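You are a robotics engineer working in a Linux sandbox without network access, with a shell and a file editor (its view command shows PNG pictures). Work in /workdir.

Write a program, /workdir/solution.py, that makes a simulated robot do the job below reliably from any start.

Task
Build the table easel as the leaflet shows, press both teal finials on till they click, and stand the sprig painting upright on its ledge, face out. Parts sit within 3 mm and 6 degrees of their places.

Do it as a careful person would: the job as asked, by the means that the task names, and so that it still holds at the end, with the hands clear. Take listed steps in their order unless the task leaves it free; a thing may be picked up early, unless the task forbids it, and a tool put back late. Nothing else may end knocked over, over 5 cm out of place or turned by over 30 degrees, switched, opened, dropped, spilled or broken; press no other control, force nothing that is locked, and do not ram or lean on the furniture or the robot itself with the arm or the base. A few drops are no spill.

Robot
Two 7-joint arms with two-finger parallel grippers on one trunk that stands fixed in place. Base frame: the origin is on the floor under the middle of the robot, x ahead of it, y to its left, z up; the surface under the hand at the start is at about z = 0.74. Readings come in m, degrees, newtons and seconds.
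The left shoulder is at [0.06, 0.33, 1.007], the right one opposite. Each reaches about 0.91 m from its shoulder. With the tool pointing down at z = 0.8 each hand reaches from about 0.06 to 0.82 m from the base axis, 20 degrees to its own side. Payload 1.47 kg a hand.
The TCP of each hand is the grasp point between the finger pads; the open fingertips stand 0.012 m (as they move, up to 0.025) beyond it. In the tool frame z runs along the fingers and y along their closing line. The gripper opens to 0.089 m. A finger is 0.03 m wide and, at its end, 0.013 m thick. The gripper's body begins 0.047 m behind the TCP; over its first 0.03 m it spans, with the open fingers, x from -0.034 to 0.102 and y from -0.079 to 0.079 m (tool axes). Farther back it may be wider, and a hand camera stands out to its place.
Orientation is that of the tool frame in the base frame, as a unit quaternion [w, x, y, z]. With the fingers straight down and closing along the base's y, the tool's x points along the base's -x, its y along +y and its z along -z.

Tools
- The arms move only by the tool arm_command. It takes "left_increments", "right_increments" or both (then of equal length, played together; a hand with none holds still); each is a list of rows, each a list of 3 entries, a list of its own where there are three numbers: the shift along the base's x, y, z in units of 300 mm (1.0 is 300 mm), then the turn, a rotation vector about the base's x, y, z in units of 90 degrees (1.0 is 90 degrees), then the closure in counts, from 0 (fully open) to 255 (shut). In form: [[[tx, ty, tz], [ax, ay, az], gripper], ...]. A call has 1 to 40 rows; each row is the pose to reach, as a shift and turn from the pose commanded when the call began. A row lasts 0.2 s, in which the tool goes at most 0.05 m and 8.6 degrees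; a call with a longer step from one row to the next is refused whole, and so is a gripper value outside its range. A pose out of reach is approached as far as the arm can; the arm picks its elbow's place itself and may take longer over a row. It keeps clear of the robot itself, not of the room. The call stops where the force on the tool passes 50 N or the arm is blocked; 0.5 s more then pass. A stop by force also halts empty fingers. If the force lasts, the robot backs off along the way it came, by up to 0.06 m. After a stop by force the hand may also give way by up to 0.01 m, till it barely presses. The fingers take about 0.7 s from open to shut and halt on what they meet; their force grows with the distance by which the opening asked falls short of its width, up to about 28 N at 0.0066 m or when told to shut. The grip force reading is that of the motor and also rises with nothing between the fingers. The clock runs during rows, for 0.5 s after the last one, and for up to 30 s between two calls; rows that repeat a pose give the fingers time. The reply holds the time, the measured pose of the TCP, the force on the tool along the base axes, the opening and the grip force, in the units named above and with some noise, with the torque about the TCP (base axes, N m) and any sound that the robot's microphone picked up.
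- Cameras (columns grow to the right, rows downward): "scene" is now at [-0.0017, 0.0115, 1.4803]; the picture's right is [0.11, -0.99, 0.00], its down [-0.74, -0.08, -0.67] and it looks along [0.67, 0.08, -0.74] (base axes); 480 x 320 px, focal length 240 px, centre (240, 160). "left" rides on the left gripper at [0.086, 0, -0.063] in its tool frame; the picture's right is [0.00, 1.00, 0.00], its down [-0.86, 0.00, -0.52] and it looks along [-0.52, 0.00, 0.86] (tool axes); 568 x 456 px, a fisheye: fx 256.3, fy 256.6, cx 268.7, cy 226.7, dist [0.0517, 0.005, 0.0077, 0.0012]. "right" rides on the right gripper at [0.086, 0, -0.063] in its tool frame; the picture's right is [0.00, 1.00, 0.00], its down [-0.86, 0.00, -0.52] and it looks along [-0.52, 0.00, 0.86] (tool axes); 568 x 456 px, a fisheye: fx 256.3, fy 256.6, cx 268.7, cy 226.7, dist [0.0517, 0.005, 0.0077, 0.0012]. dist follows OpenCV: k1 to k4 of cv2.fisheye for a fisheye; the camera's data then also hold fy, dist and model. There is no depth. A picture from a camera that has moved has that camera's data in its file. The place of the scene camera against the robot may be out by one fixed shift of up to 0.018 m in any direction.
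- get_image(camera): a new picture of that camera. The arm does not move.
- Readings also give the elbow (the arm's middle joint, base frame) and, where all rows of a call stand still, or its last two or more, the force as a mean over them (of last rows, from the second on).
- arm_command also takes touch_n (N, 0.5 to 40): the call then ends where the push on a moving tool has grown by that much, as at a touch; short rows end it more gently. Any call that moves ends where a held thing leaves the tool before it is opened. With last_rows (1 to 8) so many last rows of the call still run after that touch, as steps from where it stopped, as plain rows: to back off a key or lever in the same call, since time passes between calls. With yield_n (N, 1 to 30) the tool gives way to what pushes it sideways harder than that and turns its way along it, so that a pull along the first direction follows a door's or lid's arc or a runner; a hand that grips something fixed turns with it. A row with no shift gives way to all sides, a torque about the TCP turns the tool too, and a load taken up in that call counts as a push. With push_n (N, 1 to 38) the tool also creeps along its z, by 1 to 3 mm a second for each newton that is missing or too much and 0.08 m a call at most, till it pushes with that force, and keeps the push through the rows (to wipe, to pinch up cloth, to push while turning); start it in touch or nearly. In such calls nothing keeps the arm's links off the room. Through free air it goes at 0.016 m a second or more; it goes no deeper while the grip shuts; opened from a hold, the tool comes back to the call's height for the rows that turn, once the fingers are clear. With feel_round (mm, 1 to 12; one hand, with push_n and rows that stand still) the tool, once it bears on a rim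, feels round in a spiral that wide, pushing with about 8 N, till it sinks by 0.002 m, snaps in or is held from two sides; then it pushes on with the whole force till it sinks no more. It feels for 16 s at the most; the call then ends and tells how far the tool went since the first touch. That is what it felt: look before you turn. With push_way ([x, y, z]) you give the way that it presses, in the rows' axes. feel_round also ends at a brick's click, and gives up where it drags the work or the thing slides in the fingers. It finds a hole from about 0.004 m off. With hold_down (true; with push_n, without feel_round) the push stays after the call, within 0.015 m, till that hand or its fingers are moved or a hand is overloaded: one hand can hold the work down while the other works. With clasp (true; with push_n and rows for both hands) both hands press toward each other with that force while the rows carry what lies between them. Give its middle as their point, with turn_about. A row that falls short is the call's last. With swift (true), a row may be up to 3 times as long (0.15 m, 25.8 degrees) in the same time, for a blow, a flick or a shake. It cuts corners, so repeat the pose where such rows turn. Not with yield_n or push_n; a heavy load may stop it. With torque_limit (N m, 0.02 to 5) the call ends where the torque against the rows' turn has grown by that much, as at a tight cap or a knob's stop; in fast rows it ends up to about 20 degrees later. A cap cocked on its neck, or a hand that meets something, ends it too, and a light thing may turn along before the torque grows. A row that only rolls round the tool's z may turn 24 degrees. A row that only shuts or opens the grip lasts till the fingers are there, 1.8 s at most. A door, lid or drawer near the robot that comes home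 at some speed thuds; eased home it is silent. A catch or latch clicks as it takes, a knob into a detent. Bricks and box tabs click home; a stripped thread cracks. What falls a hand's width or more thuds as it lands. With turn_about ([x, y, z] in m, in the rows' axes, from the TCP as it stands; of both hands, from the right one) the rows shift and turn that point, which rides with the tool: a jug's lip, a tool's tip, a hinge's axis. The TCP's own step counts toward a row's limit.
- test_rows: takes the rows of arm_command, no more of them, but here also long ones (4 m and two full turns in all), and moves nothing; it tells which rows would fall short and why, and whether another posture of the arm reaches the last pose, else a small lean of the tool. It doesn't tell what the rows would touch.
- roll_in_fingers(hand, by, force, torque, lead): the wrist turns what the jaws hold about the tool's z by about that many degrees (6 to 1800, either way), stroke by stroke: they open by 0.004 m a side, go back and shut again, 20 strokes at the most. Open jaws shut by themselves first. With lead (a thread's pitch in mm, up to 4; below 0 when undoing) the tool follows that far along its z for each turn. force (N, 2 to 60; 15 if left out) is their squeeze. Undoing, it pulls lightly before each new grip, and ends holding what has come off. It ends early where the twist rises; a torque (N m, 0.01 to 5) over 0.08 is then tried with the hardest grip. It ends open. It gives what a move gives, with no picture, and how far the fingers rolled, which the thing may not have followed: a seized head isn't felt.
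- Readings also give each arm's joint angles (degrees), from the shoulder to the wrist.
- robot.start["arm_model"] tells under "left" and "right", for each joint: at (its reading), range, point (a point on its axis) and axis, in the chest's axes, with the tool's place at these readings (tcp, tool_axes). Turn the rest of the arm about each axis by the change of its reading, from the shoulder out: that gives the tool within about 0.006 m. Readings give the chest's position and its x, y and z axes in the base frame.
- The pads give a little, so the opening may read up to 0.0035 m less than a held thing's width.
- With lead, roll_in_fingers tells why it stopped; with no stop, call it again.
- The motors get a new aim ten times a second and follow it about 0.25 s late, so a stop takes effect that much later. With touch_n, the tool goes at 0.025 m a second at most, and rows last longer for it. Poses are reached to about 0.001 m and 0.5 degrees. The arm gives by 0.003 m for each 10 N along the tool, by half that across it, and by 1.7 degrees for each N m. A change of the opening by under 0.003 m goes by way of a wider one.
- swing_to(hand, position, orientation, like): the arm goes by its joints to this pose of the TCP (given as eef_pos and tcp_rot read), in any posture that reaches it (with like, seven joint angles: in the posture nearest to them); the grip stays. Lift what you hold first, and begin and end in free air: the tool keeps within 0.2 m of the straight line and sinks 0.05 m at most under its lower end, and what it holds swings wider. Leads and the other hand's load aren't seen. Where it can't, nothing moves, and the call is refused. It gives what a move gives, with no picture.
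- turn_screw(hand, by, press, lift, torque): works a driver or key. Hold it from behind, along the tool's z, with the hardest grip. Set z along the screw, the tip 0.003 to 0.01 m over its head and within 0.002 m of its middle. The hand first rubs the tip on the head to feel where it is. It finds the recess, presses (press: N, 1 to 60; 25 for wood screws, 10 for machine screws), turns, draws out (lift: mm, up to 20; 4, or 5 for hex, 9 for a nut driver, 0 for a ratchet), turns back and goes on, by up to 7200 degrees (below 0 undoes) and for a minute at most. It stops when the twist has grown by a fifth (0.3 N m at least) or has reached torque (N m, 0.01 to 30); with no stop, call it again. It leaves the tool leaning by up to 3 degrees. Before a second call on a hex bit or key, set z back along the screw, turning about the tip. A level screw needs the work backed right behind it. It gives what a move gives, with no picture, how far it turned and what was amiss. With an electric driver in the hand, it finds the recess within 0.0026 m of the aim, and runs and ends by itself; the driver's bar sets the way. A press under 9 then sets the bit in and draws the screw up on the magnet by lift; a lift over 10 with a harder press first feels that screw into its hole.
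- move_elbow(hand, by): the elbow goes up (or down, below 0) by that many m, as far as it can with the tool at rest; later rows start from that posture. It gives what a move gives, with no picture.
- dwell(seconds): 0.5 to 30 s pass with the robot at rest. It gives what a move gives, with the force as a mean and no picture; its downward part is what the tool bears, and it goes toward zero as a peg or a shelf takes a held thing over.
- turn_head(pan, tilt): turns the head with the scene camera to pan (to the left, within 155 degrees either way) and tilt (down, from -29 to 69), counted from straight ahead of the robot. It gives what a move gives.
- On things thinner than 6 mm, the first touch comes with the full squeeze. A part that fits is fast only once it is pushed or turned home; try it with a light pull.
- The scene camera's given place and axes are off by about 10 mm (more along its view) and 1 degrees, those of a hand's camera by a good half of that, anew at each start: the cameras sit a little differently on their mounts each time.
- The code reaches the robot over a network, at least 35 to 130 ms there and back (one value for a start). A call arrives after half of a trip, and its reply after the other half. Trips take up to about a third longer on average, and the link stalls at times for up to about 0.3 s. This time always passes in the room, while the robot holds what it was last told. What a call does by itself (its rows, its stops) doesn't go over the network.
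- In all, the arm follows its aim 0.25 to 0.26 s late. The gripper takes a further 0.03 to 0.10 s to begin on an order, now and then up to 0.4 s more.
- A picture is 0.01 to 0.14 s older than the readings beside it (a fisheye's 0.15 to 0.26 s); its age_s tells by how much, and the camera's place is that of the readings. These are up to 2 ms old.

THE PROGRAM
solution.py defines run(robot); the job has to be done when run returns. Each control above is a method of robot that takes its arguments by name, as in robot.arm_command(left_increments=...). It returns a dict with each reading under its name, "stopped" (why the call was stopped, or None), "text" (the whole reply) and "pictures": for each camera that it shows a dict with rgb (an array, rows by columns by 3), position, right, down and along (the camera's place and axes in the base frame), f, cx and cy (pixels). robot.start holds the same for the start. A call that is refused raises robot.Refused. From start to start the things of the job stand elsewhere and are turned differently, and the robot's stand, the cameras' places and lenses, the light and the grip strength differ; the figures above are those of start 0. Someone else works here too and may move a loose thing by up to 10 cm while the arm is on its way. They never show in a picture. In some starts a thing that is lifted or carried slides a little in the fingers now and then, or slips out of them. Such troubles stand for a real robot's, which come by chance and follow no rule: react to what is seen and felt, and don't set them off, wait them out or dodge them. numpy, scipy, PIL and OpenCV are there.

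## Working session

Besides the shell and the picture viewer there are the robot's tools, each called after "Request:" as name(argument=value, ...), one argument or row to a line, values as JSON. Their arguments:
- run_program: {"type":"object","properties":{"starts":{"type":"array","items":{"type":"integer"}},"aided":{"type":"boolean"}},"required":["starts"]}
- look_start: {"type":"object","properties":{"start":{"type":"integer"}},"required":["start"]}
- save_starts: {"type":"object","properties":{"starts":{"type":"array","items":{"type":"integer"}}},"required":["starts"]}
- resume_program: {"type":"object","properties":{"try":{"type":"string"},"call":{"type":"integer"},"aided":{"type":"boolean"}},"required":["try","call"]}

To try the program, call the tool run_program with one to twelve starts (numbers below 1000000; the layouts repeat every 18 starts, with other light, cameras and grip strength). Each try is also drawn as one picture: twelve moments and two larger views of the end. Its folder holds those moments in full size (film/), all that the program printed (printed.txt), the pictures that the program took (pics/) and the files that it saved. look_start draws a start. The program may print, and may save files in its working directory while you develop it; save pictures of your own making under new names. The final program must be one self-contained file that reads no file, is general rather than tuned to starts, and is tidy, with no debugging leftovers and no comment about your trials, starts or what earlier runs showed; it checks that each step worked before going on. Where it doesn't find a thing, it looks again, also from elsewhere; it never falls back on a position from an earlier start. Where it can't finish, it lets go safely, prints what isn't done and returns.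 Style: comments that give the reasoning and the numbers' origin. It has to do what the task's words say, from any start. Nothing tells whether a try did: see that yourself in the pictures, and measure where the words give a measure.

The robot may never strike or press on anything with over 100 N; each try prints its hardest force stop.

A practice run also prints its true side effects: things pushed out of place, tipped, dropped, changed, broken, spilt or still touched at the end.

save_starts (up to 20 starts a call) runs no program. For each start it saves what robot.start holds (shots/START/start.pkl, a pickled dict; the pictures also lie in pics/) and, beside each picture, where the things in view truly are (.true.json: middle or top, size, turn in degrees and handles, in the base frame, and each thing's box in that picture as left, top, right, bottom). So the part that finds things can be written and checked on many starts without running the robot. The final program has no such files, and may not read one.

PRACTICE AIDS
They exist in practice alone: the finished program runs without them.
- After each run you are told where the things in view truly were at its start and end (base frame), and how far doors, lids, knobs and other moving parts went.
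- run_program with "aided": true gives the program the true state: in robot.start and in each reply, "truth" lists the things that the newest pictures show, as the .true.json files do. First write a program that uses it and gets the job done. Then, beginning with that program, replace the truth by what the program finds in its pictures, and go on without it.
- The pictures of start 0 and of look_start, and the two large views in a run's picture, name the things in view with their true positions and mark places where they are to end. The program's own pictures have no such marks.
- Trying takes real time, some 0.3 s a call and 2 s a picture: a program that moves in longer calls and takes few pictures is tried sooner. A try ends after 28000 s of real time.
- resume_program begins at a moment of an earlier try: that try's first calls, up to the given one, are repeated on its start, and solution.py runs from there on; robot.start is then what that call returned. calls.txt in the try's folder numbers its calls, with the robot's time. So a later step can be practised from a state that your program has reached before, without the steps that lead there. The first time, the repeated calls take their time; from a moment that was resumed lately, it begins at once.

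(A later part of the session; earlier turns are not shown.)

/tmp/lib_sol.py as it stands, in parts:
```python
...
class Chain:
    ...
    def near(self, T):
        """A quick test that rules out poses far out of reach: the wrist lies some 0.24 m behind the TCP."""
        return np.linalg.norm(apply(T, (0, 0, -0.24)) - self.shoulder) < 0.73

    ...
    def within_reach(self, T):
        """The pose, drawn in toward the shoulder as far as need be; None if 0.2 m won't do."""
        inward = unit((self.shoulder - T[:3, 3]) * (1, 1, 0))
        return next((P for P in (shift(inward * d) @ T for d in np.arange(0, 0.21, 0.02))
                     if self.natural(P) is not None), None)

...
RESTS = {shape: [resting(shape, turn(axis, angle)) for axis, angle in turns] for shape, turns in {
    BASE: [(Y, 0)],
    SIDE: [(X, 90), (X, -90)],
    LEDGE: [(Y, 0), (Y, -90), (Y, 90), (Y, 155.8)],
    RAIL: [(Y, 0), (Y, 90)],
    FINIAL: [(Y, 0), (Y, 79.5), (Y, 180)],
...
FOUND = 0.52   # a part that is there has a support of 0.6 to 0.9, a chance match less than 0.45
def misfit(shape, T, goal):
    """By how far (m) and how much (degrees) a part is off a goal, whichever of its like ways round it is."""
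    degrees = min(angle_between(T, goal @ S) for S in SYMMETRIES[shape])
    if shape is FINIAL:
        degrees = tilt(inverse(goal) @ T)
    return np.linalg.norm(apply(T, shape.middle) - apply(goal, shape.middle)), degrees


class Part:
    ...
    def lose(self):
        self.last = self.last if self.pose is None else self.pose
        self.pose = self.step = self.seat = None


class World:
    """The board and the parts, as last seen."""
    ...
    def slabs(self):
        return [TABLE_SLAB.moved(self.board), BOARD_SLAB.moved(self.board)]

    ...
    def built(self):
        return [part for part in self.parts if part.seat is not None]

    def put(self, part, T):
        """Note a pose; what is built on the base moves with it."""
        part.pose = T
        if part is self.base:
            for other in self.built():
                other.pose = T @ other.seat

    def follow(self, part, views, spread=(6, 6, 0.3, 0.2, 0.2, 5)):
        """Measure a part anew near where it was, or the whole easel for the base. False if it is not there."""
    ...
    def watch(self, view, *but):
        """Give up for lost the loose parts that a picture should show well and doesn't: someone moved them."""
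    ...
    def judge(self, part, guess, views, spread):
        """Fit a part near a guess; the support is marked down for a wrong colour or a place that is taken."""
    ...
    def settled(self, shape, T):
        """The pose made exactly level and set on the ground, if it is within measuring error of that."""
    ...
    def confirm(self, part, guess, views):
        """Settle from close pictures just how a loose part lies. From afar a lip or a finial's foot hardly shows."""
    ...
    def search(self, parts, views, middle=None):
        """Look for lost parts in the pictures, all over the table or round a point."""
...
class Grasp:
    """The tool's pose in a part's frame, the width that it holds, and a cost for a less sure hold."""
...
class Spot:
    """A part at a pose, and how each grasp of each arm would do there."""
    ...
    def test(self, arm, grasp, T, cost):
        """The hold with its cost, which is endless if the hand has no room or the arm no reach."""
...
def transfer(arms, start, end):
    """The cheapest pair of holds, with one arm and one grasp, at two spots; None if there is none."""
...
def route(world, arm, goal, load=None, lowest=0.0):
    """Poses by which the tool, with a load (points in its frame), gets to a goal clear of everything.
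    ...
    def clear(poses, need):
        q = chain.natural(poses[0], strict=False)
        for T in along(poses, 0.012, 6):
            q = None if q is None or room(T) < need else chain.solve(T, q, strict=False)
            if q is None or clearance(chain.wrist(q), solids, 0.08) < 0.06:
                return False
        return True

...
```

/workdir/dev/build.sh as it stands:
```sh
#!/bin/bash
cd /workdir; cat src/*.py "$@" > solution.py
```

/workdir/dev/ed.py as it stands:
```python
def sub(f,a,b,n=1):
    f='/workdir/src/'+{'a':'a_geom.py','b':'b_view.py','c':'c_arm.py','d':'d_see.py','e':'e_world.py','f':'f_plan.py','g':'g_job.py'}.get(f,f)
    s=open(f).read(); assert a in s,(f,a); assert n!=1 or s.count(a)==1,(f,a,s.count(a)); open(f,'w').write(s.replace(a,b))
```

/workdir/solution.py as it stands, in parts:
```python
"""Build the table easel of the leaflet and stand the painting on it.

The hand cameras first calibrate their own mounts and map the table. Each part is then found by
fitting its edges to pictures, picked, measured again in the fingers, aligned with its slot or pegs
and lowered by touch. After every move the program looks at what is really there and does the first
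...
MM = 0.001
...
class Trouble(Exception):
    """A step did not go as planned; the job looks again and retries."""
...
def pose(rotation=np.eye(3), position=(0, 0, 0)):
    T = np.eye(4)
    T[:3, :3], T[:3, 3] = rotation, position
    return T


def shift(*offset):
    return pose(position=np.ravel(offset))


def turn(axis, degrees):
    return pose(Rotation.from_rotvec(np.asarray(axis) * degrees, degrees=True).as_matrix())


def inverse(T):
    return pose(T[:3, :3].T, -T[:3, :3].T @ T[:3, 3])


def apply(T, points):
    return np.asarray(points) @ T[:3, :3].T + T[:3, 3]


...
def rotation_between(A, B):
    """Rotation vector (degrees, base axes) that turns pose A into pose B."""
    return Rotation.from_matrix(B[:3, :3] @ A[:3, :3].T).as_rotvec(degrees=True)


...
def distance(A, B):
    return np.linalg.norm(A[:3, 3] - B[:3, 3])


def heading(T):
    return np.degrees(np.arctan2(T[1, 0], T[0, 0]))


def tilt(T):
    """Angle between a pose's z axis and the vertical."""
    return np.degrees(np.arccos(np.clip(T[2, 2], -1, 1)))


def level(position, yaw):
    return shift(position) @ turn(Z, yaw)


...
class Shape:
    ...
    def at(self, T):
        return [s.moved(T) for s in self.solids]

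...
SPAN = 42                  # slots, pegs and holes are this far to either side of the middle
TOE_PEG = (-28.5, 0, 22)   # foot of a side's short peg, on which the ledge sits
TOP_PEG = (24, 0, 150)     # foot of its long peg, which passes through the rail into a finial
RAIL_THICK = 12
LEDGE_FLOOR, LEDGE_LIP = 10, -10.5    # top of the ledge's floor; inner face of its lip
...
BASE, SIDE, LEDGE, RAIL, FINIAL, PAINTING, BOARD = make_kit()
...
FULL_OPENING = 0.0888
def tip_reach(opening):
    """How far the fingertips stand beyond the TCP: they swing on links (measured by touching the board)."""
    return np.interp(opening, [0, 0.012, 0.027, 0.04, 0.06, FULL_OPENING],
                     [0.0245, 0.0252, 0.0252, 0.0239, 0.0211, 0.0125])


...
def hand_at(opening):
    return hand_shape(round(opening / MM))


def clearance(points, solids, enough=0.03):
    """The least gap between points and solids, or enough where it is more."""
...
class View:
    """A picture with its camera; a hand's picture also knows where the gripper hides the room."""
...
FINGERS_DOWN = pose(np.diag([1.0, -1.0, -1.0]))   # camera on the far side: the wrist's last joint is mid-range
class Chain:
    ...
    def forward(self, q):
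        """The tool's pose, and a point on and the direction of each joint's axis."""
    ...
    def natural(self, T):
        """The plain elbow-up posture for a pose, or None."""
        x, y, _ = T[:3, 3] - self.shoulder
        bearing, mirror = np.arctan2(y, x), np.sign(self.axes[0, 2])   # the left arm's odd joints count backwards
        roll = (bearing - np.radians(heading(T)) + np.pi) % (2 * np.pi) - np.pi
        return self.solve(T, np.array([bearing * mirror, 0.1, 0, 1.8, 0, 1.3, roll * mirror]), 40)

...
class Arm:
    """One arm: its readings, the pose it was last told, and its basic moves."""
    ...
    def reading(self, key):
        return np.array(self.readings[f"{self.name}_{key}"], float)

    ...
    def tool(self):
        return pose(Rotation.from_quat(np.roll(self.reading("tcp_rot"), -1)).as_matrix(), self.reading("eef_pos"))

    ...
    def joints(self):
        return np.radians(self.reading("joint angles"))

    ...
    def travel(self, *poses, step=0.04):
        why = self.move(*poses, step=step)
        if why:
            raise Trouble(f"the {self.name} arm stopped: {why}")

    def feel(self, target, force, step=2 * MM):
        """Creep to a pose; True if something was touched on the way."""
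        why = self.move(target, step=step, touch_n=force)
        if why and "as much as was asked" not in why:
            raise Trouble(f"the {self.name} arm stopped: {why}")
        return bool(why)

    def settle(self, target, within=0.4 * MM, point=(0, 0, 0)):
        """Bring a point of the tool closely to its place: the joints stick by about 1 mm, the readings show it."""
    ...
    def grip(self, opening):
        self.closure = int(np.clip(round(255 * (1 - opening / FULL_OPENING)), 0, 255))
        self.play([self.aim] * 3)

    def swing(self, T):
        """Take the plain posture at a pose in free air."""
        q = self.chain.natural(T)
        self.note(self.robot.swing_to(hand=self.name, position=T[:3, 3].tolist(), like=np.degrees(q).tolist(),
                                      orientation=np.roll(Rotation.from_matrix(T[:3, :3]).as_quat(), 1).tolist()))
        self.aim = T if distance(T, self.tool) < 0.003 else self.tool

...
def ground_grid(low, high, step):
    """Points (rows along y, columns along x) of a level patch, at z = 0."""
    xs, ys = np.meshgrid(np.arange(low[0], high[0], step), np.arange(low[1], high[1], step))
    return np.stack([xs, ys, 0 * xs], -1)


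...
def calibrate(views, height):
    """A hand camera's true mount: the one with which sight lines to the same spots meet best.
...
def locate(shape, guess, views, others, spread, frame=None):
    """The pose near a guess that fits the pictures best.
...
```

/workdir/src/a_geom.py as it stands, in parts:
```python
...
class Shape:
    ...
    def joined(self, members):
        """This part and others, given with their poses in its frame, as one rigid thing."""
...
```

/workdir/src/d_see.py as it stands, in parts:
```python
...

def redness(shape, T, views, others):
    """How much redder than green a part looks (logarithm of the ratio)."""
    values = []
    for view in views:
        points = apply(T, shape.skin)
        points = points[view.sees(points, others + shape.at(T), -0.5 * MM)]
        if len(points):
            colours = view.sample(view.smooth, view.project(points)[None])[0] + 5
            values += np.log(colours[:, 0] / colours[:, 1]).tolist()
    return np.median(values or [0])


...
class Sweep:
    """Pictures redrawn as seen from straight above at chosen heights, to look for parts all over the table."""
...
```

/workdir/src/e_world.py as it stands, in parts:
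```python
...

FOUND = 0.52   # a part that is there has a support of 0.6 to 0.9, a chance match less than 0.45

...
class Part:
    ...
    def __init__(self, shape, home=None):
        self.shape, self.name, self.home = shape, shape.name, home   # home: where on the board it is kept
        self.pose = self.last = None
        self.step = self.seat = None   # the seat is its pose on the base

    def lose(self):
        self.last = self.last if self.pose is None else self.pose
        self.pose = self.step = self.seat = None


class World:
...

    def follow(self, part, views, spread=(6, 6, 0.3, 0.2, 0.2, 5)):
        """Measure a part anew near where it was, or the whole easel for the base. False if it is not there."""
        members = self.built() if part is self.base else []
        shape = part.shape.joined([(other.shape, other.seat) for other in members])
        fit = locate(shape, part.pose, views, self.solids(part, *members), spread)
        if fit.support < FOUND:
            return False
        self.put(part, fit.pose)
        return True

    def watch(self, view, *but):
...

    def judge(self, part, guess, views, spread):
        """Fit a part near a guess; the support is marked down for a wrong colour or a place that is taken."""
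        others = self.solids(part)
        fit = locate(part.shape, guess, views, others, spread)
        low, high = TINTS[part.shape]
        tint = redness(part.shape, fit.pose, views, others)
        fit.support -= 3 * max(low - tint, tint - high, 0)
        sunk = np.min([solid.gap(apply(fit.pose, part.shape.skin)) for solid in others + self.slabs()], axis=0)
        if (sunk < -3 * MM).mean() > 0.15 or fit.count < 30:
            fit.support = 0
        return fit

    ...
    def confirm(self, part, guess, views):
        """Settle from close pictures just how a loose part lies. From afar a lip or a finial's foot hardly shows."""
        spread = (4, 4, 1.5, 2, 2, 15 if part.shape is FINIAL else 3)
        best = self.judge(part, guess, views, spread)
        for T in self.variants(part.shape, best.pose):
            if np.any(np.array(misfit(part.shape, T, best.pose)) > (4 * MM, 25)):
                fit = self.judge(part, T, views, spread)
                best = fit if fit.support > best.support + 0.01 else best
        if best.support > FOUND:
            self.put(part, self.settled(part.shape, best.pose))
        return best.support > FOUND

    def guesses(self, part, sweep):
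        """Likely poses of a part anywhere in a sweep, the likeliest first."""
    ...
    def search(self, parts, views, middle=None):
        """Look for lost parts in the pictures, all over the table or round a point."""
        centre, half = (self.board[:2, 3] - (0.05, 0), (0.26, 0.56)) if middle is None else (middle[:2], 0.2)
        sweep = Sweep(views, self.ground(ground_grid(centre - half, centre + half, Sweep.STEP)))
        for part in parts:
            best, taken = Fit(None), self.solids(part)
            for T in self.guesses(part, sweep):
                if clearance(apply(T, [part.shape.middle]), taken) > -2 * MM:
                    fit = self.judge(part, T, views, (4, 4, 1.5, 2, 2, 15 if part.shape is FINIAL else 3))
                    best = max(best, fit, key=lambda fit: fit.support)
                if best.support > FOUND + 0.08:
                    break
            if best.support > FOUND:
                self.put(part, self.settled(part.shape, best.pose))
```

```bash
cd /workdir; cat > src/g_job.py <<'E'

# ---------------------------------------------------------------- the job

class Step:
    """A step of the leaflet: a kind of part, where on the base it is set, and from how far (mm) over that it engages."""

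    def __init__(self, name, shape, place, entry, final=None):
        self.name, self.shape, self.entry = name, shape, entry * MM
        self.place = shift(np.array(place) * MM)
        self.final = self.place if final is None else final


# The painting is set down upright, 2 mm clear of the lip, and then tipped back about its rear bottom
# edge until it meets the sides' slope.
PAINTING_FOOT = np.array([TOE_PEG[0] + LEDGE_LIP + 8, 0, TOE_PEG[2] + LEDGE_FLOOR])
PAINTING_LEAN = shift((PAINTING_FOOT + (5, 0, 0)) * MM) @ turn(Y, 18.7) @ shift(-6 * MM, 0, 0)
STEPS = [Step("left side", SIDE, (0, SPAN, 0), 12), Step("right side", SIDE, (0, -SPAN, 0), 12),
         Step("ledge", LEDGE, TOE_PEG, 9.5), Step("rail", RAIL, TOP_PEG, 20),
         Step("left finial", FINIAL, np.add(TOP_PEG, (0, SPAN, RAIL_THICK)), 8),
         Step("right finial", FINIAL, np.add(TOP_PEG, (0, -SPAN, RAIL_THICK)), 8),
         Step("painting", PAINTING, PAINTING_FOOT, 9, PAINTING_LEAN)]

TABLE_HEIGHT = 0.74   # as the task gives it; the board is 6 mm thick
# Poses for an overview, for the left hand: x and y from the board's middle, then turns about z, x and y.
# The mount can only be told from views that are turned and tilted against each other.
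OVERVIEW = [(-0.06, 0.33, 0, 0, -22), (-0.07, 0.26, 80, 0, 0), (-0.13, 0.3, -80, 15, 0), (-0.14, 0.14, -140, 0, -5),
            (-0.08, 0.04, -70, 0, -20), (-0.07, 0.06, 0, -20, 0), (-0.1, 0.2, 20, 25, 10)]
# Where to aim (mm) if a part does not go in: as measured, twice, then round about by a chamfer's width.
NUDGES = [(0, 0), (0, 0), (1.3, 0), (-1.3, 0), (0, 1.3), (0, -1.3), (2.4, 0), (-2.4, 0)]


class Moved(Trouble):
    """A part was not where it had been seen; nothing has been touched."""


class Load:
    """The part that a hand holds, with its pose in the tool frame."""

    def __init__(self, part, hold):
        self.part, self.arm, self.width, self.pose = part, hold.arm, hold.grasp.width, inverse(hold.grasp.pose)

    @property
    def place(self):
        return self.arm.tool @ self.pose

    @property
    def grasp(self):
        return Grasp(inverse(self.pose), self.width, 0)

    def is_held(self):
        return abs(self.arm.opening - self.width + MM) < 3.5 * MM   # the pads give a little


class Job:
    def __init__(self, robot):
        self.robot, self.readings = robot, dict(robot.start)
        self.arms = [Arm(robot, self.readings, name) for name in ("left", "right")]
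        self.world = self.load = None
        self.busy = self.arms[0]   # the arm that was used last; the other one is at rest

    # ------------------------------------------------------------ getting about and looking

    def unfold(self, arm):
        """From the start pose to the rest pose, high over everything, with the wrist unwound."""
        up = arm.aim.copy()
        up[0, 3], up[2, 3] = min(up[0, 3], 0.4), arm.rest[2, 3]
        roll = -np.degrees(arm.joints[6]) * np.sign(arm.chain.forward(arm.joints)[2][6, 2])
        arm.travel(up, up @ turn(Z, roll / 2), up @ turn(Z, roll), arm.rest)
        arm.swing(arm.rest)

    def park(self, arm):
        if distance(arm.aim, arm.rest) > 0.01:
            arm.travel(*route(self.world, arm, arm.rest))
        if np.abs(arm.joints - arm.chain.natural(arm.rest)).max() > 0.3:
            arm.swing(arm.rest)

    def go(self, arm, goal):
        if arm is not self.busy:
            self.park(self.busy)
            self.busy = arm
        load = apply(self.load.pose, self.load.part.shape.skin) if self.load else None
        arm.travel(*route(self.world, arm, goal, load), step=0.025 if self.load else 0.04)

    def find_board(self):
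        ground = ground_grid((0.15, -0.75), (1.0, 0.75), Sweep.STEP) + (TABLE_HEIGHT + 6 * MM) * Z
        for pan, down in ((4, 52), (-10, 46), (18, 46), (4, 62)):
            self.robot.turn_head(pan=pan, tilt=down)
            self.robot.dwell(seconds=0.5)
            board = Sweep([View(self.robot.get_image(camera="scene")["pictures"]["scene"])], ground).board()
            if board is not None:
                return board
        raise Trouble("the blue board is nowhere to be seen")

    def overview(self, arm, offset=(0, 0)):
        """Pictures of an arm's half of the table, from over the tallest part."""
        views, s = [], arm.sign
        for x, y, yaw, roll, pitch in OVERVIEW:
            T = arm.chain.within_reach(self.world.board @ shift(x + offset[0], s * (y + offset[1]), 0.255) @ turn(X, s * roll)
                                       @ turn(Y, pitch) @ turn(Z, s * yaw) @ FINGERS_DOWN)
            if T is not None:
                self.go(arm, T)
                arm.grip(FULL_OPENING)
                views.append(arm.look())
        return views

    def survey(self):
        """Calibrate both hand cameras, then measure the board and find the parts."""
        for arm in self.arms:
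            self.unfold(arm)
        self.world, views = World(self.find_board()), []
        for arm in self.arms:
            own = []
            for offset in ((0, 0), (-0.04, -0.05)):
                own += self.overview(arm, offset)
                arm.mount, quality = calibrate(own, self.world.board[2, 3])
                if quality > 0.45:
                    break
            views += own
        fit = locate(BOARD, self.world.board, views, [], (28, 20, 0.7, 0.1, 0.1, 2))
        if fit.support < FOUND - 0.1:
            raise Trouble("the hand cameras do not find the board")
        self.world.board = level(fit.pose[:3, 3], heading(fit.pose))
        self.world.search(self.world.parts, views)

    def views_of(self, point, count):
        """Close pictures of a place from several sides, with the open hand as low as is safe."""
        arm = min(self.arms, key=lambda arm: np.linalg.norm(point - arm.chain.shoulder) - 0.12 * (arm is self.busy))
        solids, skin, views = self.world.solids() + self.world.slabs(), hand_at(FULL_OPENING).skin, []
        x, y, _ = point - arm.chain.shoulder
        for yaw in np.degrees(np.arctan2(y, x)) + arm.sign * np.array([125, -125, 0, 65, -65]):
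            # 40 mm to the camera's far side of the TCP, a thing is in the middle of the picture and clear of the fingers.
            poses = (arm.chain.within_reach(level(point + height * Z, yaw) @ shift(0.04, 0, 0) @ FINGERS_DOWN)
                     for height in np.arange(0.1, 0.31, 0.025))
            T = next((T for T in poses if T is not None and clearance(apply(T, skin), solids, 0.04) >= 0.03), None)
            if T is not None and len(views) < count:
                self.go(arm, T)
                arm.grip(FULL_OPENING)
                views.append(arm.look())
        return views

    def find(self, part):
        """Make sure where and how a loose part lies: at its place, near it, or anywhere on the table."""
        world = self.world
        for offset in (None, (0, 0), (-0.06, 0.06), (0.04, -0.05)):
            if offset is not None:
                views = [view for arm in sorted(self.arms, key=lambda arm: arm is not self.busy)
                         for view in self.overview(arm, offset)]
                world.search([other for other in world.parts if other.pose is None], views)
            for _ in range(2):
                known = part.last if part.pose is None else part.pose
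                if known is None:
                    break
                middle = apply(known, part.shape.middle)
                views = self.views_of(middle, 2 if part.pose is not None else 3)
                if part.pose is not None and world.confirm(part, part.pose, views):
                    return
                part.lose()
                world.search([part], views, middle)
                if part.pose is None:
                    part.last = None
        raise Trouble(f"the {part.name} cannot be found")

    # ------------------------------------------------------------ picking

    def sight(self, part, hold):
        """Look at the part under the hand and fit the grasp to where it is now."""
        before = part.pose
        view = hold.arm.look()
        if not self.world.follow(part, [view]):
            part.lose()
            raise Moved(f"the {part.name} is gone")
        self.world.watch(view, part)
        hold.tool = part.pose @ inverse(before) @ hold.tool
        if np.any(np.array(misfit(part.shape, part.pose, before)) > (5 * MM, 5)):
            raise Moved(f"the {part.name} has moved")

    def pick(self, part, hold, rise):
        arm = hold.arm
        self.go(arm, hold.tool @ shift(0, 0, -hold.back))
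        arm.grip(hold.opening)
        self.sight(part, hold)
        arm.travel(hold.tool @ shift(0, 0, -hold.back), step=0.02)
        try:
            if arm.feel(hold.tool, 6, step=5 * MM):
                raise Trouble(f"the fingers met something on their way down to the {part.name}")
            self.sight(part, hold)
        except Trouble:
            arm.travel(hold.tool @ shift(0, 0, -hold.back), step=0.015)
            raise
        arm.settle(hold.tool, 0.7 * MM)
        arm.grip(0)
        load = Load(part, hold)
        part.lose()
        if not load.is_held():
            arm.grip(hold.opening)
            arm.travel(hold.tool @ shift(0, 0, -hold.back), step=0.015)
            raise Trouble(f"the fingers missed the {part.name}")
        self.load = load
        arm.travel(shift(0, 0, rise) @ arm.aim, step=0.01)

    # ------------------------------------------------------------ placing

    def measure(self, on_base):
        """See how the part sits in the fingers and, in the same picture, where the easel is."""
        load, world = self.load, self.world
        view, shape = load.arm.look(), load.part.shape
        if not load.is_held():
            raise Trouble(f"the {shape.name} slipped out")
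        # The pads fix it across their faces; along them it may have slid or swung.
        fit = track(shape, load.place, [view], world.solids(), (0.7, 0.4, 0.7, 0.5, 0.7, 0.5), (6, 0.5, 9, 0.7, 10, 0.7),
                    frame=view.tool)
        if fit.support < FOUND - 0.1:
            raise Trouble(f"the {shape.name} cannot be made out in the fingers")
        load.pose = inverse(view.tool) @ fit.pose
        if on_base and not world.follow(world.base, [view], shape.at(fit.pose)):
            raise Trouble("the easel is not where it was")

    def align(self, goal, gap, on_base):
        """Hold the part at a gap over its goal, until a new picture asks for hardly any change."""
        load = self.load
        for _ in range(4):
            target = shift(0, 0, gap) @ goal() @ inverse(load.pose)
            load.arm.travel(target, step=0.012)
            self.measure(on_base)
            if np.all(np.array(misfit(load.part.shape, target @ load.pose, shift(0, 0, gap) @ goal())) < (2 * MM, 2)):
                return

    def lower(self, give, entry, on_base):
        """Carry the part over its place and let it down by touch until it is in. Returns its hold there."""
        load, world, arm = self.load, self.world, self.load.arm
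        anchor = (lambda: world.base.pose) if on_base else (lambda: world.board)
        place, nudge = inverse(anchor()) @ give.part_pose, (0, 0)

        def goal():
            return anchor() @ shift(*np.multiply(nudge, MM), 0) @ place

        def height():
            return (apply(load.place, load.part.shape.middle) - apply(goal(), load.part.shape.middle))[2]

        self.go(arm, shift(0, 0, entry + 0.022) @ goal() @ inverse(load.pose))
        self.measure(on_base)
        for nudge in NUDGES:
            give = Spot(world, load.part, goal(), entry + 0.01).test(arm, load.grasp, goal(), 0)
            if give.cost == np.inf:
                raise Trouble(f"the {load.part.name} has slid so that the hand has no room")
            self.align(goal, entry + 5 * MM, on_base)
            arm.settle(shift(0, 0, entry + 4 * MM) @ goal() @ inverse(load.pose), point=load.pose[:3, 3])
            touched = arm.feel(shift(0, 0, -height() - 5 * MM) @ arm.aim, 5)
            if height() > entry / 2 or not touched:
                self.measure(on_base)
            if abs(height()) < max(entry / 2, 4 * MM):
                return give
            arm.travel(shift(0, 0, max(entry + 5 * MM - height(), 3 * MM)) @ arm.aim, step=0.005)
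        raise Trouble(f"the {load.part.name} does not go into its place")

    def press(self):
        """Push a finial home, harder each time, until it clicks."""
        arm = self.load.arm
        for force in (8, 14, 20):
            if "snap" not in arm.heard:
                arm.feel(shift(0, 0, -8 * MM) @ arm.aim, force, step=MM)
        if "snap" not in arm.heard:
            raise Trouble("the finial does not click")

    def tip_back(self):
        """Let the upright painting go and ease its top back between the loose fingers.

        The rail is in the way of leaning it in the grip. It passes its tipping point at 7 degrees and then
        lies on the rear pad, which goes back as far as the rail allows.
        """
        load, base = self.load, self.world.base.pose
        arm, play = load.arm, 3 * MM
        top = apply(load.place, (0, 0, PAINTING.corners[:, 2].max()))
        arm.grip(load.width + 2 * play)
        tips = apply(arm.aim, hand_at(load.width + 2 * play).corners)[:, 2].min()
        raised = shift(0, 0, top[2] - 7 * MM - tips) @ arm.aim
        pad = apply(inverse(base) @ arm.tool, (0, 0, tip_reach(load.width)))[0] + load.width / 2 + play
        room = RAIL.corners[:, 0].min() + TOP_PEG[0] * MM - 13 * MM - 3 * MM - pad
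        arm.travel(raised, step=0.005)
        arm.feel(shift(base[:3, 0] * room) @ raised, 5)
        arm.travel(shift(0, 0, 0.012) @ arm.aim, step=0.002)

    def release(self, give, expected):
        """Open, back off, and note where the part should now be."""
        load, self.load = self.load, None
        if load.arm.closure == 255:
            load.arm.grip(give.opening)
        self.world.put(load.part, expected)
        load.arm.travel(load.arm.aim @ shift(0, 0, -give.back), step=0.012)

    def set_down(self, give=None):
        """Put the held part down at a free place."""
        load = self.load
        if give is None:
            holds = (Spot(self.world, load.part, T).best(load.arm, load.grasp) for T in self.world.stages(load.part, load.place))
            give = next((hold for hold in holds if hold.cost < np.inf), None)
            if give is None:
                raise Trouble(f"there is no place for the {load.part.name}")
        give = self.lower(give, BLOCK_DEPTHS.get(load.part.shape, 0), on_base=False)
        self.release(give, give.part_pose)

    # ------------------------------------------------------------ the steps

    def regrasp(self, part, end):
        """Lay a part down in between, where and how it can be taken for its place."""
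        start = Spot(self.world, part, part.pose)
        for T in itertools.islice(self.world.stages(part, part.pose), 60):
            stage = Spot(self.world, part, T)
            holds = transfer(self.arms, stage, end) and transfer(self.arms, start, stage)
            if holds:
                self.pick(part, holds[0], start.rise)
                self.set_down(holds[1])
                return
        raise Trouble(f"the {part.name} cannot be taken where it lies")

    def do(self, step):
        world = self.world
        goal = world.base.pose @ step.place
        part = min((part for part in world.parts if part.shape is step.shape and part.step is None),
                   key=lambda part: np.inf if part.pose is None else distance(part.pose, goal))
        if not part.sure:
            self.find(part)
        start, end = Spot(world, part, part.pose), Spot(world, part, goal, step.entry + 0.022)
        holds = transfer(self.arms, start, end)
        if holds is None:
            return self.regrasp(part, end)
        arm = holds[0].arm
        self.pick(part, holds[0], start.rise)
        arm.heard = ""
        give = self.lower(holds[1], step.entry, on_base=True)
        if step.shape is FINIAL:
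            self.press()
        elif step.shape is PAINTING:
            self.tip_back()
        self.release(give, world.base.pose @ step.final)
        part.step, part.seat = step, step.final
        if not world.review([arm.look()], [part]):
            self.audit()

    def audit(self):
        """Look the easel over from all sides; what is not in its place counts as open again."""
        world = self.world
        if world.base.pose is None:
            self.find(world.base)
        views = self.views_of(apply(world.base.pose, (0, 0, 0.05)), 3)
        world.review(views, world.built(), drop=True)

    def open_steps(self):
        done = [part.step for part in self.world.parts]
        return [step for step in STEPS if step not in done]

    def recover(self):
        """Get the hand empty and free, whatever went wrong, and see what state the easel is in."""
        load = self.load
        if load and load.is_held():
            self.measure(on_base=False)
            self.set_down()
        elif load:
            load.part.last, self.load = load.place, None
            load.part.last[:3, 3] = self.world.ground(load.part.last[:3, 3])
            load.arm.grip(load.width + 0.01)
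        self.audit()

    def build(self):
        shaken, checked = self.world.base.pose is None, False
        for _ in range(40):
            try:
                if shaken:
                    self.recover()
                    shaken = False
                elif self.open_steps():
                    checked = False
                    self.do(self.open_steps()[0])
                elif not checked:
                    self.audit()
                    checked = True
                else:
                    return
            except Trouble as trouble:
                print(f"Trying again: {trouble}.")
                shaken = shaken or not isinstance(trouble, Moved)

    def finish(self):
        self.park(self.busy)


def run(robot):
    job = Job(robot)
    try:
        job.survey()
        job.build()
        job.finish()
    except (Trouble, robot.Refused) as trouble:
        print(f"Stopped: {trouble}.")
    missing = [step.name for step in (job.open_steps() if job.world else STEPS)]
    print("Not done: " + ", ".join(missing) + "." if missing else "The easel is built and the painting stands on it.")
E
cd dev; python - <<'E'
from ed import sub
sub('d','''def redness(''','''def track(shape, guess, views, others, near, far, frame=None):
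    """As locate, for a part that most likely has not moved (near) but may have (far)."""
    kept, moved = (locate(shape, guess, views, others, spread, frame) for spread in (near, far))
    return moved if moved.support > kept.support + 0.03 else kept


def redness(''')
sub('e','''        self.step = self.seat = None   # the seat is its pose on the base
''','''        self.step = self.seat = None   # the seat is its pose on the base
        self.sure = False              # whether it is known which way round it lies
''')
sub('e','''        self.pose = self.step = self.seat = None
''','''        self.pose, self.step, self.seat, self.sure = None, None, None, False
''')
sub('e','''    def follow(self, part, views, spread=(6, 6, 0.3, 0.2, 0.2, 5)):
        """Measure a part anew near where it was, or the whole easel for the base. False if it is not there."""
        members = self.built() if part is self.base else []
        shape = part.shape.joined([(other.shape, other.seat) for other in members])
        fit = locate(shape, part.pose, views, self.solids(part, *members), spread)
        if fit.support < FOUND:
            return False
        self.put(part, fit.pose)
        return True
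''','''    def follow(self, part, views, screens=()):
        """Measure a part anew near where it was, or the whole easel for the base. False if it is not there."""
        members = self.built() if part is self.base else []
        shape = part.shape.joined([(other.shape, other.seat) for other in members])
        fit = track(shape, part.pose, views, self.solids(part, *members) + list(screens),
                    (0.7, 0.7, 0.3, 0.1, 0.1, 0.5), (6, 6, 0.3, 0.1, 0.1, 5))
        if fit.support < FOUND - 0.07:
            return False
        self.put(part, fit.pose)
        return True

    def review(self, views, parts, drop=False):
        """Whether the pictures show built parts in their places; with drop, those that are not count as loose."""
        well = self.follow(self.base, views)
        for part in parts:
            fit = track(part.shape, part.pose, views, self.solids(part), (0.7, 0.7, 0.7, 0.5, 0.5, 0.7), (3, 3, 4, 3, 3, 3))
            offset, degrees = misfit(part.shape, fit.pose, self.base.pose @ part.step.final)
            if fit.support < FOUND - 0.1 or offset > 2.5 * MM or degrees > 4.5:
                well = False
                if drop and fit.count > 30:
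                    part.lose()
        return well

    def stages(self, part, near):
        """Poses at which a part could be put down for a while, the nearest first."""
        if part.shape in BLOCK_DEPTHS:
            blocks = [self.board @ other.home for other in self.parts if other.shape is part.shape]
            free = [T for T in blocks if clearance(apply(T, [part.shape.middle]), self.solids(part)) > 0]
            yield from sorted(free, key=lambda T: distance(T, near))
            return
        solids, rest = self.solids(part), RESTS[part.shape][0]
        spots = apply(self.board, ground_grid((-0.13, -0.33), (0.13, 0.34), 0.03).reshape(-1, 3))
        for spot in sorted(spots, key=lambda spot: np.linalg.norm(spot - near[:3, 3])):
            for yaw in (0,) if part.shape is FINIAL else (0, 45, -45, 90, -90, 135, -135, 180):
                T = level(spot, heading(near) + yaw) @ rest
                skin = apply(T, part.shape.skin)
                if clearance(skin, solids) >= 0.03 and np.ptp(self.ground(skin)[:, 2]) < MM:
                    yield T
''')
sub('e','''        if best.support > FOUND:
            self.put(part, self.settled(part.shape, best.pose))
        return best.support > FOUND
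''','''        part.sure = best.support > FOUND
        if part.sure:
            self.put(part, self.settled(part.shape, best.pose))
        return part.sure
''')
sub('e','''        spread = (4, 4, 1.5, 2, 2, 15 if part.shape is FINIAL else 3)
        best = self.judge(part, guess, views, spread)
''','''        best = self.judge(part, guess, views)
''')
sub('e',"fit = self.judge(part, T, views, spread)","fit = self.judge(part, T, views)")
sub('e',"""                    fit = self.judge(part, T, views, (4, 4, 1.5, 2, 2, 15 if part.shape is FINIAL else 3))
                    best = max(best, fit, key=lambda fit: fit.support)
""","""                    best = max(best, self.judge(part, T, views), key=lambda fit: fit.support)
""")
sub('e','''            if best.support > FOUND:
                self.put(part, self.settled(part.shape, best.pose))

''','''            if best.support > FOUND:
                self.put(part, self.settled(part.shape, best.pose))
                part.sure = part.home is not None and distance(part.pose, self.board @ part.home) < 5 * MM

''')
sub('e','''    def judge(self, part, guess, views, spread):''','''    def judge(self, part, guess, views):''')
sub('e',"fit = locate(part.shape, guess, views, others, spread)","fit = locate(part.shape, guess, views, others, (4, 4, 1, 0.3, 0.3, 15 if part.shape is FINIAL else 3))")
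sub('e',"FOUND = 0.52 ","BLOCK_DEPTHS = {SIDE: 12 * MM, PAINTING: 18 * MM}   # how deep these stand in their blocks\n\nFOUND = 0.52 ")
sub('c','''        self.closure = int(np.clip(round(255 * (1 - opening / FULL_OPENING)), 0, 255))
        self.play([self.aim] * 3)
''','''        closure = int(np.clip(round(255 * (1 - opening / FULL_OPENING)), 0, 255))
        if closure != self.closure:
            self.closure = closure
            self.play([self.aim] * 3)
''')
E
cat > z_debug.py <<'E'


# ======== dev only
import time as _t, pickle as _pk, traceback as _tb
np.set_printoptions(precision=1,suppress=True,linewidth=200)
_SH={'easel side':SIDE,'easel ledge':LEDGE,'easel top rail':RAIL,'sprig painting':PAINTING,'teal finial':FINIAL,'easel base':BASE}
_D=dict(t0=_t.time(),truth=None,n=0,log=[],job=None,calls=0)
def _p(*a): print(f"[{_t.time()-_D['t0']:.0f}s c{_D['calls']} p{_D['n']}]",*a,flush=True)
def _err(shape,T):
    c=[t for t in _D['truth'] or [] if _SH.get(t['name']) is shape]
    if not c: return ''
    m=apply(T,shape.middle); t=min(c,key=lambda t:np.linalg.norm(m-t['centre']))
    return f"err {(m-t['centre'])*1000} yaw {(heading(T)-t['yaw']-90+90)%180-90:.1f}"
_look=Arm.look
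def look(self):
    v=_look(self); _D['truth']=self.readings.get('truth'); _D['n']+=1; v.n=_D['n']
    pic=dict(self.readings['pictures'][self.name]); pic['rgb']=cv2.imencode('.png',np.asarray(pic['rgb'],np.uint8))[1]
    w=_D['job'].world; l=_D['job'].load
    _D['log'].append(dict(n=v.n,cam=self.name,pic=pic,tool=v.tool,opening=v.opening,truth=_D['truth'],board=w.board,parts=[(p.name,p.pose,p.seat) for p in w.parts],load=l and (l.part.name,l.pose)))
    return v
Arm.look=look
def _wrap(cls,name,before=None,after=None):
    f=getattr(cls,name) if cls else globals()[name]
    def g(*a,**k):
        if before: before(*a,**k)
        r=f(*a,**k)
        if after: after(r,*a,**k)
        return r
    setattr(cls,name,g) if cls else globals().__setitem__(name,g)
_track=track
def track(shape,guess,views,others,near,far,frame=None):
    r=_track(shape,guess,views,others,near,far,frame)
    d=apply(r.pose,shape.middle)-apply(guess,shape.middle); rot=rotation_between(guess,r.pose)
    if frame is not None: d=d@frame[:3,:3]; rot=rot@frame[:3,:3]
    _p(f"    track {shape.name}{' in hand' if frame is not None else ''} s={r.support:.2f} n={r.count} d={d*1000} r={rot}",_err(shape,r.pose)); return r
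_wrap(None,'calibrate',after=lambda r,*a:_p('calibrated',round(r[1],2)))
_wrap(World,'search',after=lambda r,w,parts,*a:_p('  search',*[f"\n      {p.name} "+('LOST' if p.pose is None else f"{p.pose[:3,3]*1000} tilt {tilt(p.pose):.0f} {_err(p.shape,p.pose)}") for p in parts]))
_J=[]
_wrap(World,'judge',after=lambda r,w,p,*a:_J.append(f"{r.support:.2f}"))
_wrap(World,'confirm',before=lambda *a:_J.clear(),after=lambda r,w,p,*a:_p('  confirm',p.name,r,' '.join(_J),*([f'tilt {tilt(p.pose):.0f} head {heading(p.pose):.0f}',_err(p.shape,p.pose)] if r else [])))
_wrap(Job,'do',before=lambda j,s:_p('STEP',s.name))
_wrap(Job,'pick',before=lambda j,p,h,r:_p(f"  pick {p.name} {h.arm.name} at {h.tool[:3,3]*1000} lean {180-tilt(h.tool):.0f} roll {np.degrees(h.arm.chain.roll(h.tool)):.0f} grasp {h.grasp.pose[:3,3]*1000} open {h.opening*1000:.0f} cost {h.cost:.1f}"),
      after=lambda r,j,p,h,rise:_p(f"  lifted w={h.arm.opening*1000:.1f} dq={np.degrees(h.arm.joints-h.arm.chain.natural(h.arm.tool,False)).round() if h.arm.chain.natural(h.arm.tool,False) is not None else None}"))
for _n in ('recover','audit','set_down','regrasp','tip_back','press','release','find'): _wrap(Job,_n,before=lambda j,*a,_n=_n,**k:_p('  '+_n))
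def _felt(r,a,target,force,**k):
    l=_D['job'].load
    _p(f"    feel {force}N -> {r} short by {(a.tool[:3,3]-target[:3,3])*1000} F={a.reading('ft_force')} {a.heard}")
_wrap(Arm,'feel',after=_felt)
def _note(r,a,reply):
    if reply.get('stopped') and 'as much as was asked' not in reply['stopped']: _p('    STOPPED',reply['stopped'],a.tool[:3,3]*1000)
    for line in reply['text'].splitlines():
        if line.startswith('heard'): _p('    '+line)
    f=a.reading('ft_force')
    if np.linalg.norm(f)>12: _p('    FORCE',f)
_wrap(Arm,'note',after=_note)
_wrap(Job,'__init__',after=lambda r,j,*a:_D.update(job=j))
class _R:
    def __init__(s,r): s._r=r
    def __getattr__(s,n):
        f=getattr(s._r,n)
        if n in('start','Refused'): return f
        def g(*a,**k): _D['calls']+=1; return f(*a,**k)
        return g
_run=run
def run(robot):
    try: _run(_R(robot))
    except Exception: print(_tb.format_exc())
    _p('end, clock',_D['job'].readings['clock'])
    _pk.dump(dict(log=_D['log'],mounts={a.name:a.mount for a in _D['job'].arms}),open('dbg.pkl','wb'))
E
cd ..; dev/build.sh dev/z_debug.py; python -c "import solution"; python -m pyflakes solution.py 2>/dev/null | head
```

```text
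(no output)
```

Request:
run_program(
  starts=[0],
  aided=true,
)

```text
start 0: the program ran to its end; ended at 4 s after 1 calls; force stops 0; side effects: none; picture: runs/018_start0/film.png
truly, at the start (base frame, m): easel side middle [0.582, 0.29, 0.841], turned -90.0 degrees; easel side middle [0.582, -0.09, 0.841], turned -90.0 degrees; easel ledge middle [0.713, 0.4, 0.756], turned 65.0 degrees; easel top rail middle [0.713, -0.035, 0.752], turned 69.0 degrees; sprig painting middle [0.717, -0.18, 0.801], turned -90.0 degrees; teal finial middle [0.758, 0.296, 0.757], turned -90.0 degrees; teal finial middle [0.489, 0.062, 0.757], turned -92.0 degrees; red t-shirt middle [0.612, -0.65, 0.742]; easel base middle [0.582, 0.1, 0.755], turned -90.0 degrees
truly, at the end (base frame, m): easel side middle [0.582, 0.29, 0.841], turned -90.0 degrees; easel side middle [0.582, -0.09, 0.841], turned -90.0 degrees; easel ledge middle [0.713, 0.4, 0.756], turned 65.0 degrees; easel top rail middle [0.713, -0.035, 0.752], turned 69.0 degrees; sprig painting middle [0.717, -0.18, 0.801], turned -90.0 degrees; teal finial middle [0.758, 0.296, 0.757], turned -90.0 degrees; teal finial middle [0.489, 0.062, 0.757], turned -92.0 degrees; red t-shirt middle [0.612, -0.65, 0.742]
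Stopped: the left arm stopped: out of reach.
Not done: left side, right side, ledge, rail, left finial, right finial, painting.
[3s c1 p0] end, clock 3.8
```

```bash
cd /workdir; sed -i 's/roll = -np.degrees(arm.joints\[6\])/roll = np.degrees(arm.joints[6])/' src/g_job.py; dev/build.sh dev/z_debug.py
```

```text
(no output)
```

Request:
run_program(
  starts=[0],
  aided=true,
)

```text
start 0: the program ran to its end; ended at 5139 s after 2631 calls; force stops 0; side effects: none; picture: runs/019_start0/film.png
truly, at the start (base frame, m): easel side middle [0.582, 0.29, 0.841], turned -90.0 degrees; easel side middle [0.582, -0.09, 0.841], turned -90.0 degrees; easel ledge middle [0.713, 0.4, 0.756], turned 65.0 degrees; easel top rail middle [0.713, -0.035, 0.752], turned 69.0 degrees; sprig painting middle [0.717, -0.18, 0.801], turned -90.0 degrees; teal finial middle [0.758, 0.296, 0.757], turned -90.0 degrees; teal finial middle [0.489, 0.062, 0.757], turned -92.0 degrees; red t-shirt middle [0.612, -0.65, 0.742]; easel base middle [0.582, 0.1, 0.755], turned -90.0 degrees
truly, at the end (base frame, m): easel side middle [0.582, 0.142, 0.843], turned -91.0 degrees; easel side middle [0.582, 0.058, 0.843], turned -90.0 degrees; easel ledge middle [0.55, 0.1, 0.796], turned -90.0 degrees; easel top rail middle [0.607, 0.1, 0.92], turned 90.0 degrees; sprig painting middle [0.568, 0.104, 0.848], turned -90.0 degrees; teal finial middle [0.606, 0.058, 0.938], turned 169.0 degrees; teal finial middle [0.606, 0.142, 0.938], turned -9.0 degrees
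-79.3
[6010s c2219 p675]     track finial s=0.64 n=170 d=[ 0.   0.1 -0.1] r=[0.1 0.1 0. ] err [ 0.9 -0.2  0.2] yaw -81.3
[6010s c2219 p675] STEP left side
[6010s c2219 p675]   find
[6126s c2262 p689]   search 
      side LOST 
      painting LOST
[6255s c2305 p703]   search 
      side LOST 
      painting LOST
[6376s c2349 p717]   search 
      side LOST 
      painting LOST
Trying again: the side cannot be found.
[6376s c2349 p717]   recover
[6376s c2349 p717]   audit
[6416s c2358 p720]     track base s=0.67 n=2515 d=[0.1 0.1 0.5] r=[0.  0.1 0.2] 
[6416s c2358 p720]     track side s=0.67 n=265 d=[-0.1  0.2 -0. ] r=[ 0.  -0.  -0.4] err [0.6 0.1 1.2] yaw -0.5
[6417s c2358 p720]     track rail s=0.84 n=418 d=[ 0.2 -0.2 -0.2] r=[-0.1 -0.1 -0. ] err [ 0.1 -0.3  1. ] yaw -0.1
[6417s c2358 p720]     track ledge s=0.61 n=519 d=[0.2 0.  0. ] r=[ 0. -0. -0.] err [0.9 0.  1.8] yaw -0.1
[6417s c2358 p720]     track finial s=0.79 n=175 d=[-0.5  0.   0.3] r=[ 0.   0.1 -0. ] err [ 0.4 -0.2  0.9] yaw -79.1
[6418s c2358 p720]     track finial s=0.82 n=180 d=[-0.4 -0.1  0.2] r=[-0.  0. -0.] err [ 0.6 -0.3  0.9] yaw -81.1
[6418s c2358 p720] STEP left side
[6418s c2358 p720]   find
[6538s c2402 p734]   search 
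      side LOST 
      painting LOST
[6642s c2446 p748]   search 
      side LOST 
      painting LOST
[6726s c2489 p762]   search 
      side LOST 
      painting LOST
Trying again: the side cannot be found.
[6726s c2489 p762]   recover
[6726s c2489 p762]   audit
[6763s c2498 p765]     track base s=0.56 n=2594 d=[-0.2  0.1 -0.5] r=[ 0.  -0.  -0.2] 
[6763s c2498 p765]     track side s=0.53 n=317 d=[-0.2  0.2 -0.1] r=[-0.1  0.2 -0.7] err [0.1 0.2 0.5] yaw -1.0
[6763s c2498 p765]     track rail s=0.67 n=393 d=[ 0.2 -0.2 -0.2] r=[-0.1  0.1 -0.1] err [-0.2 -0.4  0.5] yaw -0.4
[6764s c2498 p765]     track ledge s=0.58 n=759 d=[ 0.4  0.3 -0.9] r=[-0.1 -0.5  0.2] err [0.8 0.5 0.3] yaw -0.1
[6764s c2498 p765]     track finial s=0.60 n=174 d=[-0.1 -0.3  0.4] r=[-0.   0.1  0. ] err [ 0.4 -0.5  0.5] yaw -79.3
[6764s c2498 p765]     track finial s=0.67 n=169 d=[-0.2 -0.1  0.2] r=[0. 0. 0.] err [ 0.8 -0.3  0.4] yaw -81.3
[6764s c2498 p765] STEP left side
[6764s c2498 p765]   find
[6894s c2541 p779]   search 
      side LOST 
      painting LOST
[7009s c2585 p793]   search 
      side LOST 
      painting LOST
[7104s c2629 p807]   search 
      side LOST 
      painting LOST
Trying again: the side cannot be found.
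Not done: left side, painting.
[7112s c2631 p807] end, clock 5138.9
```

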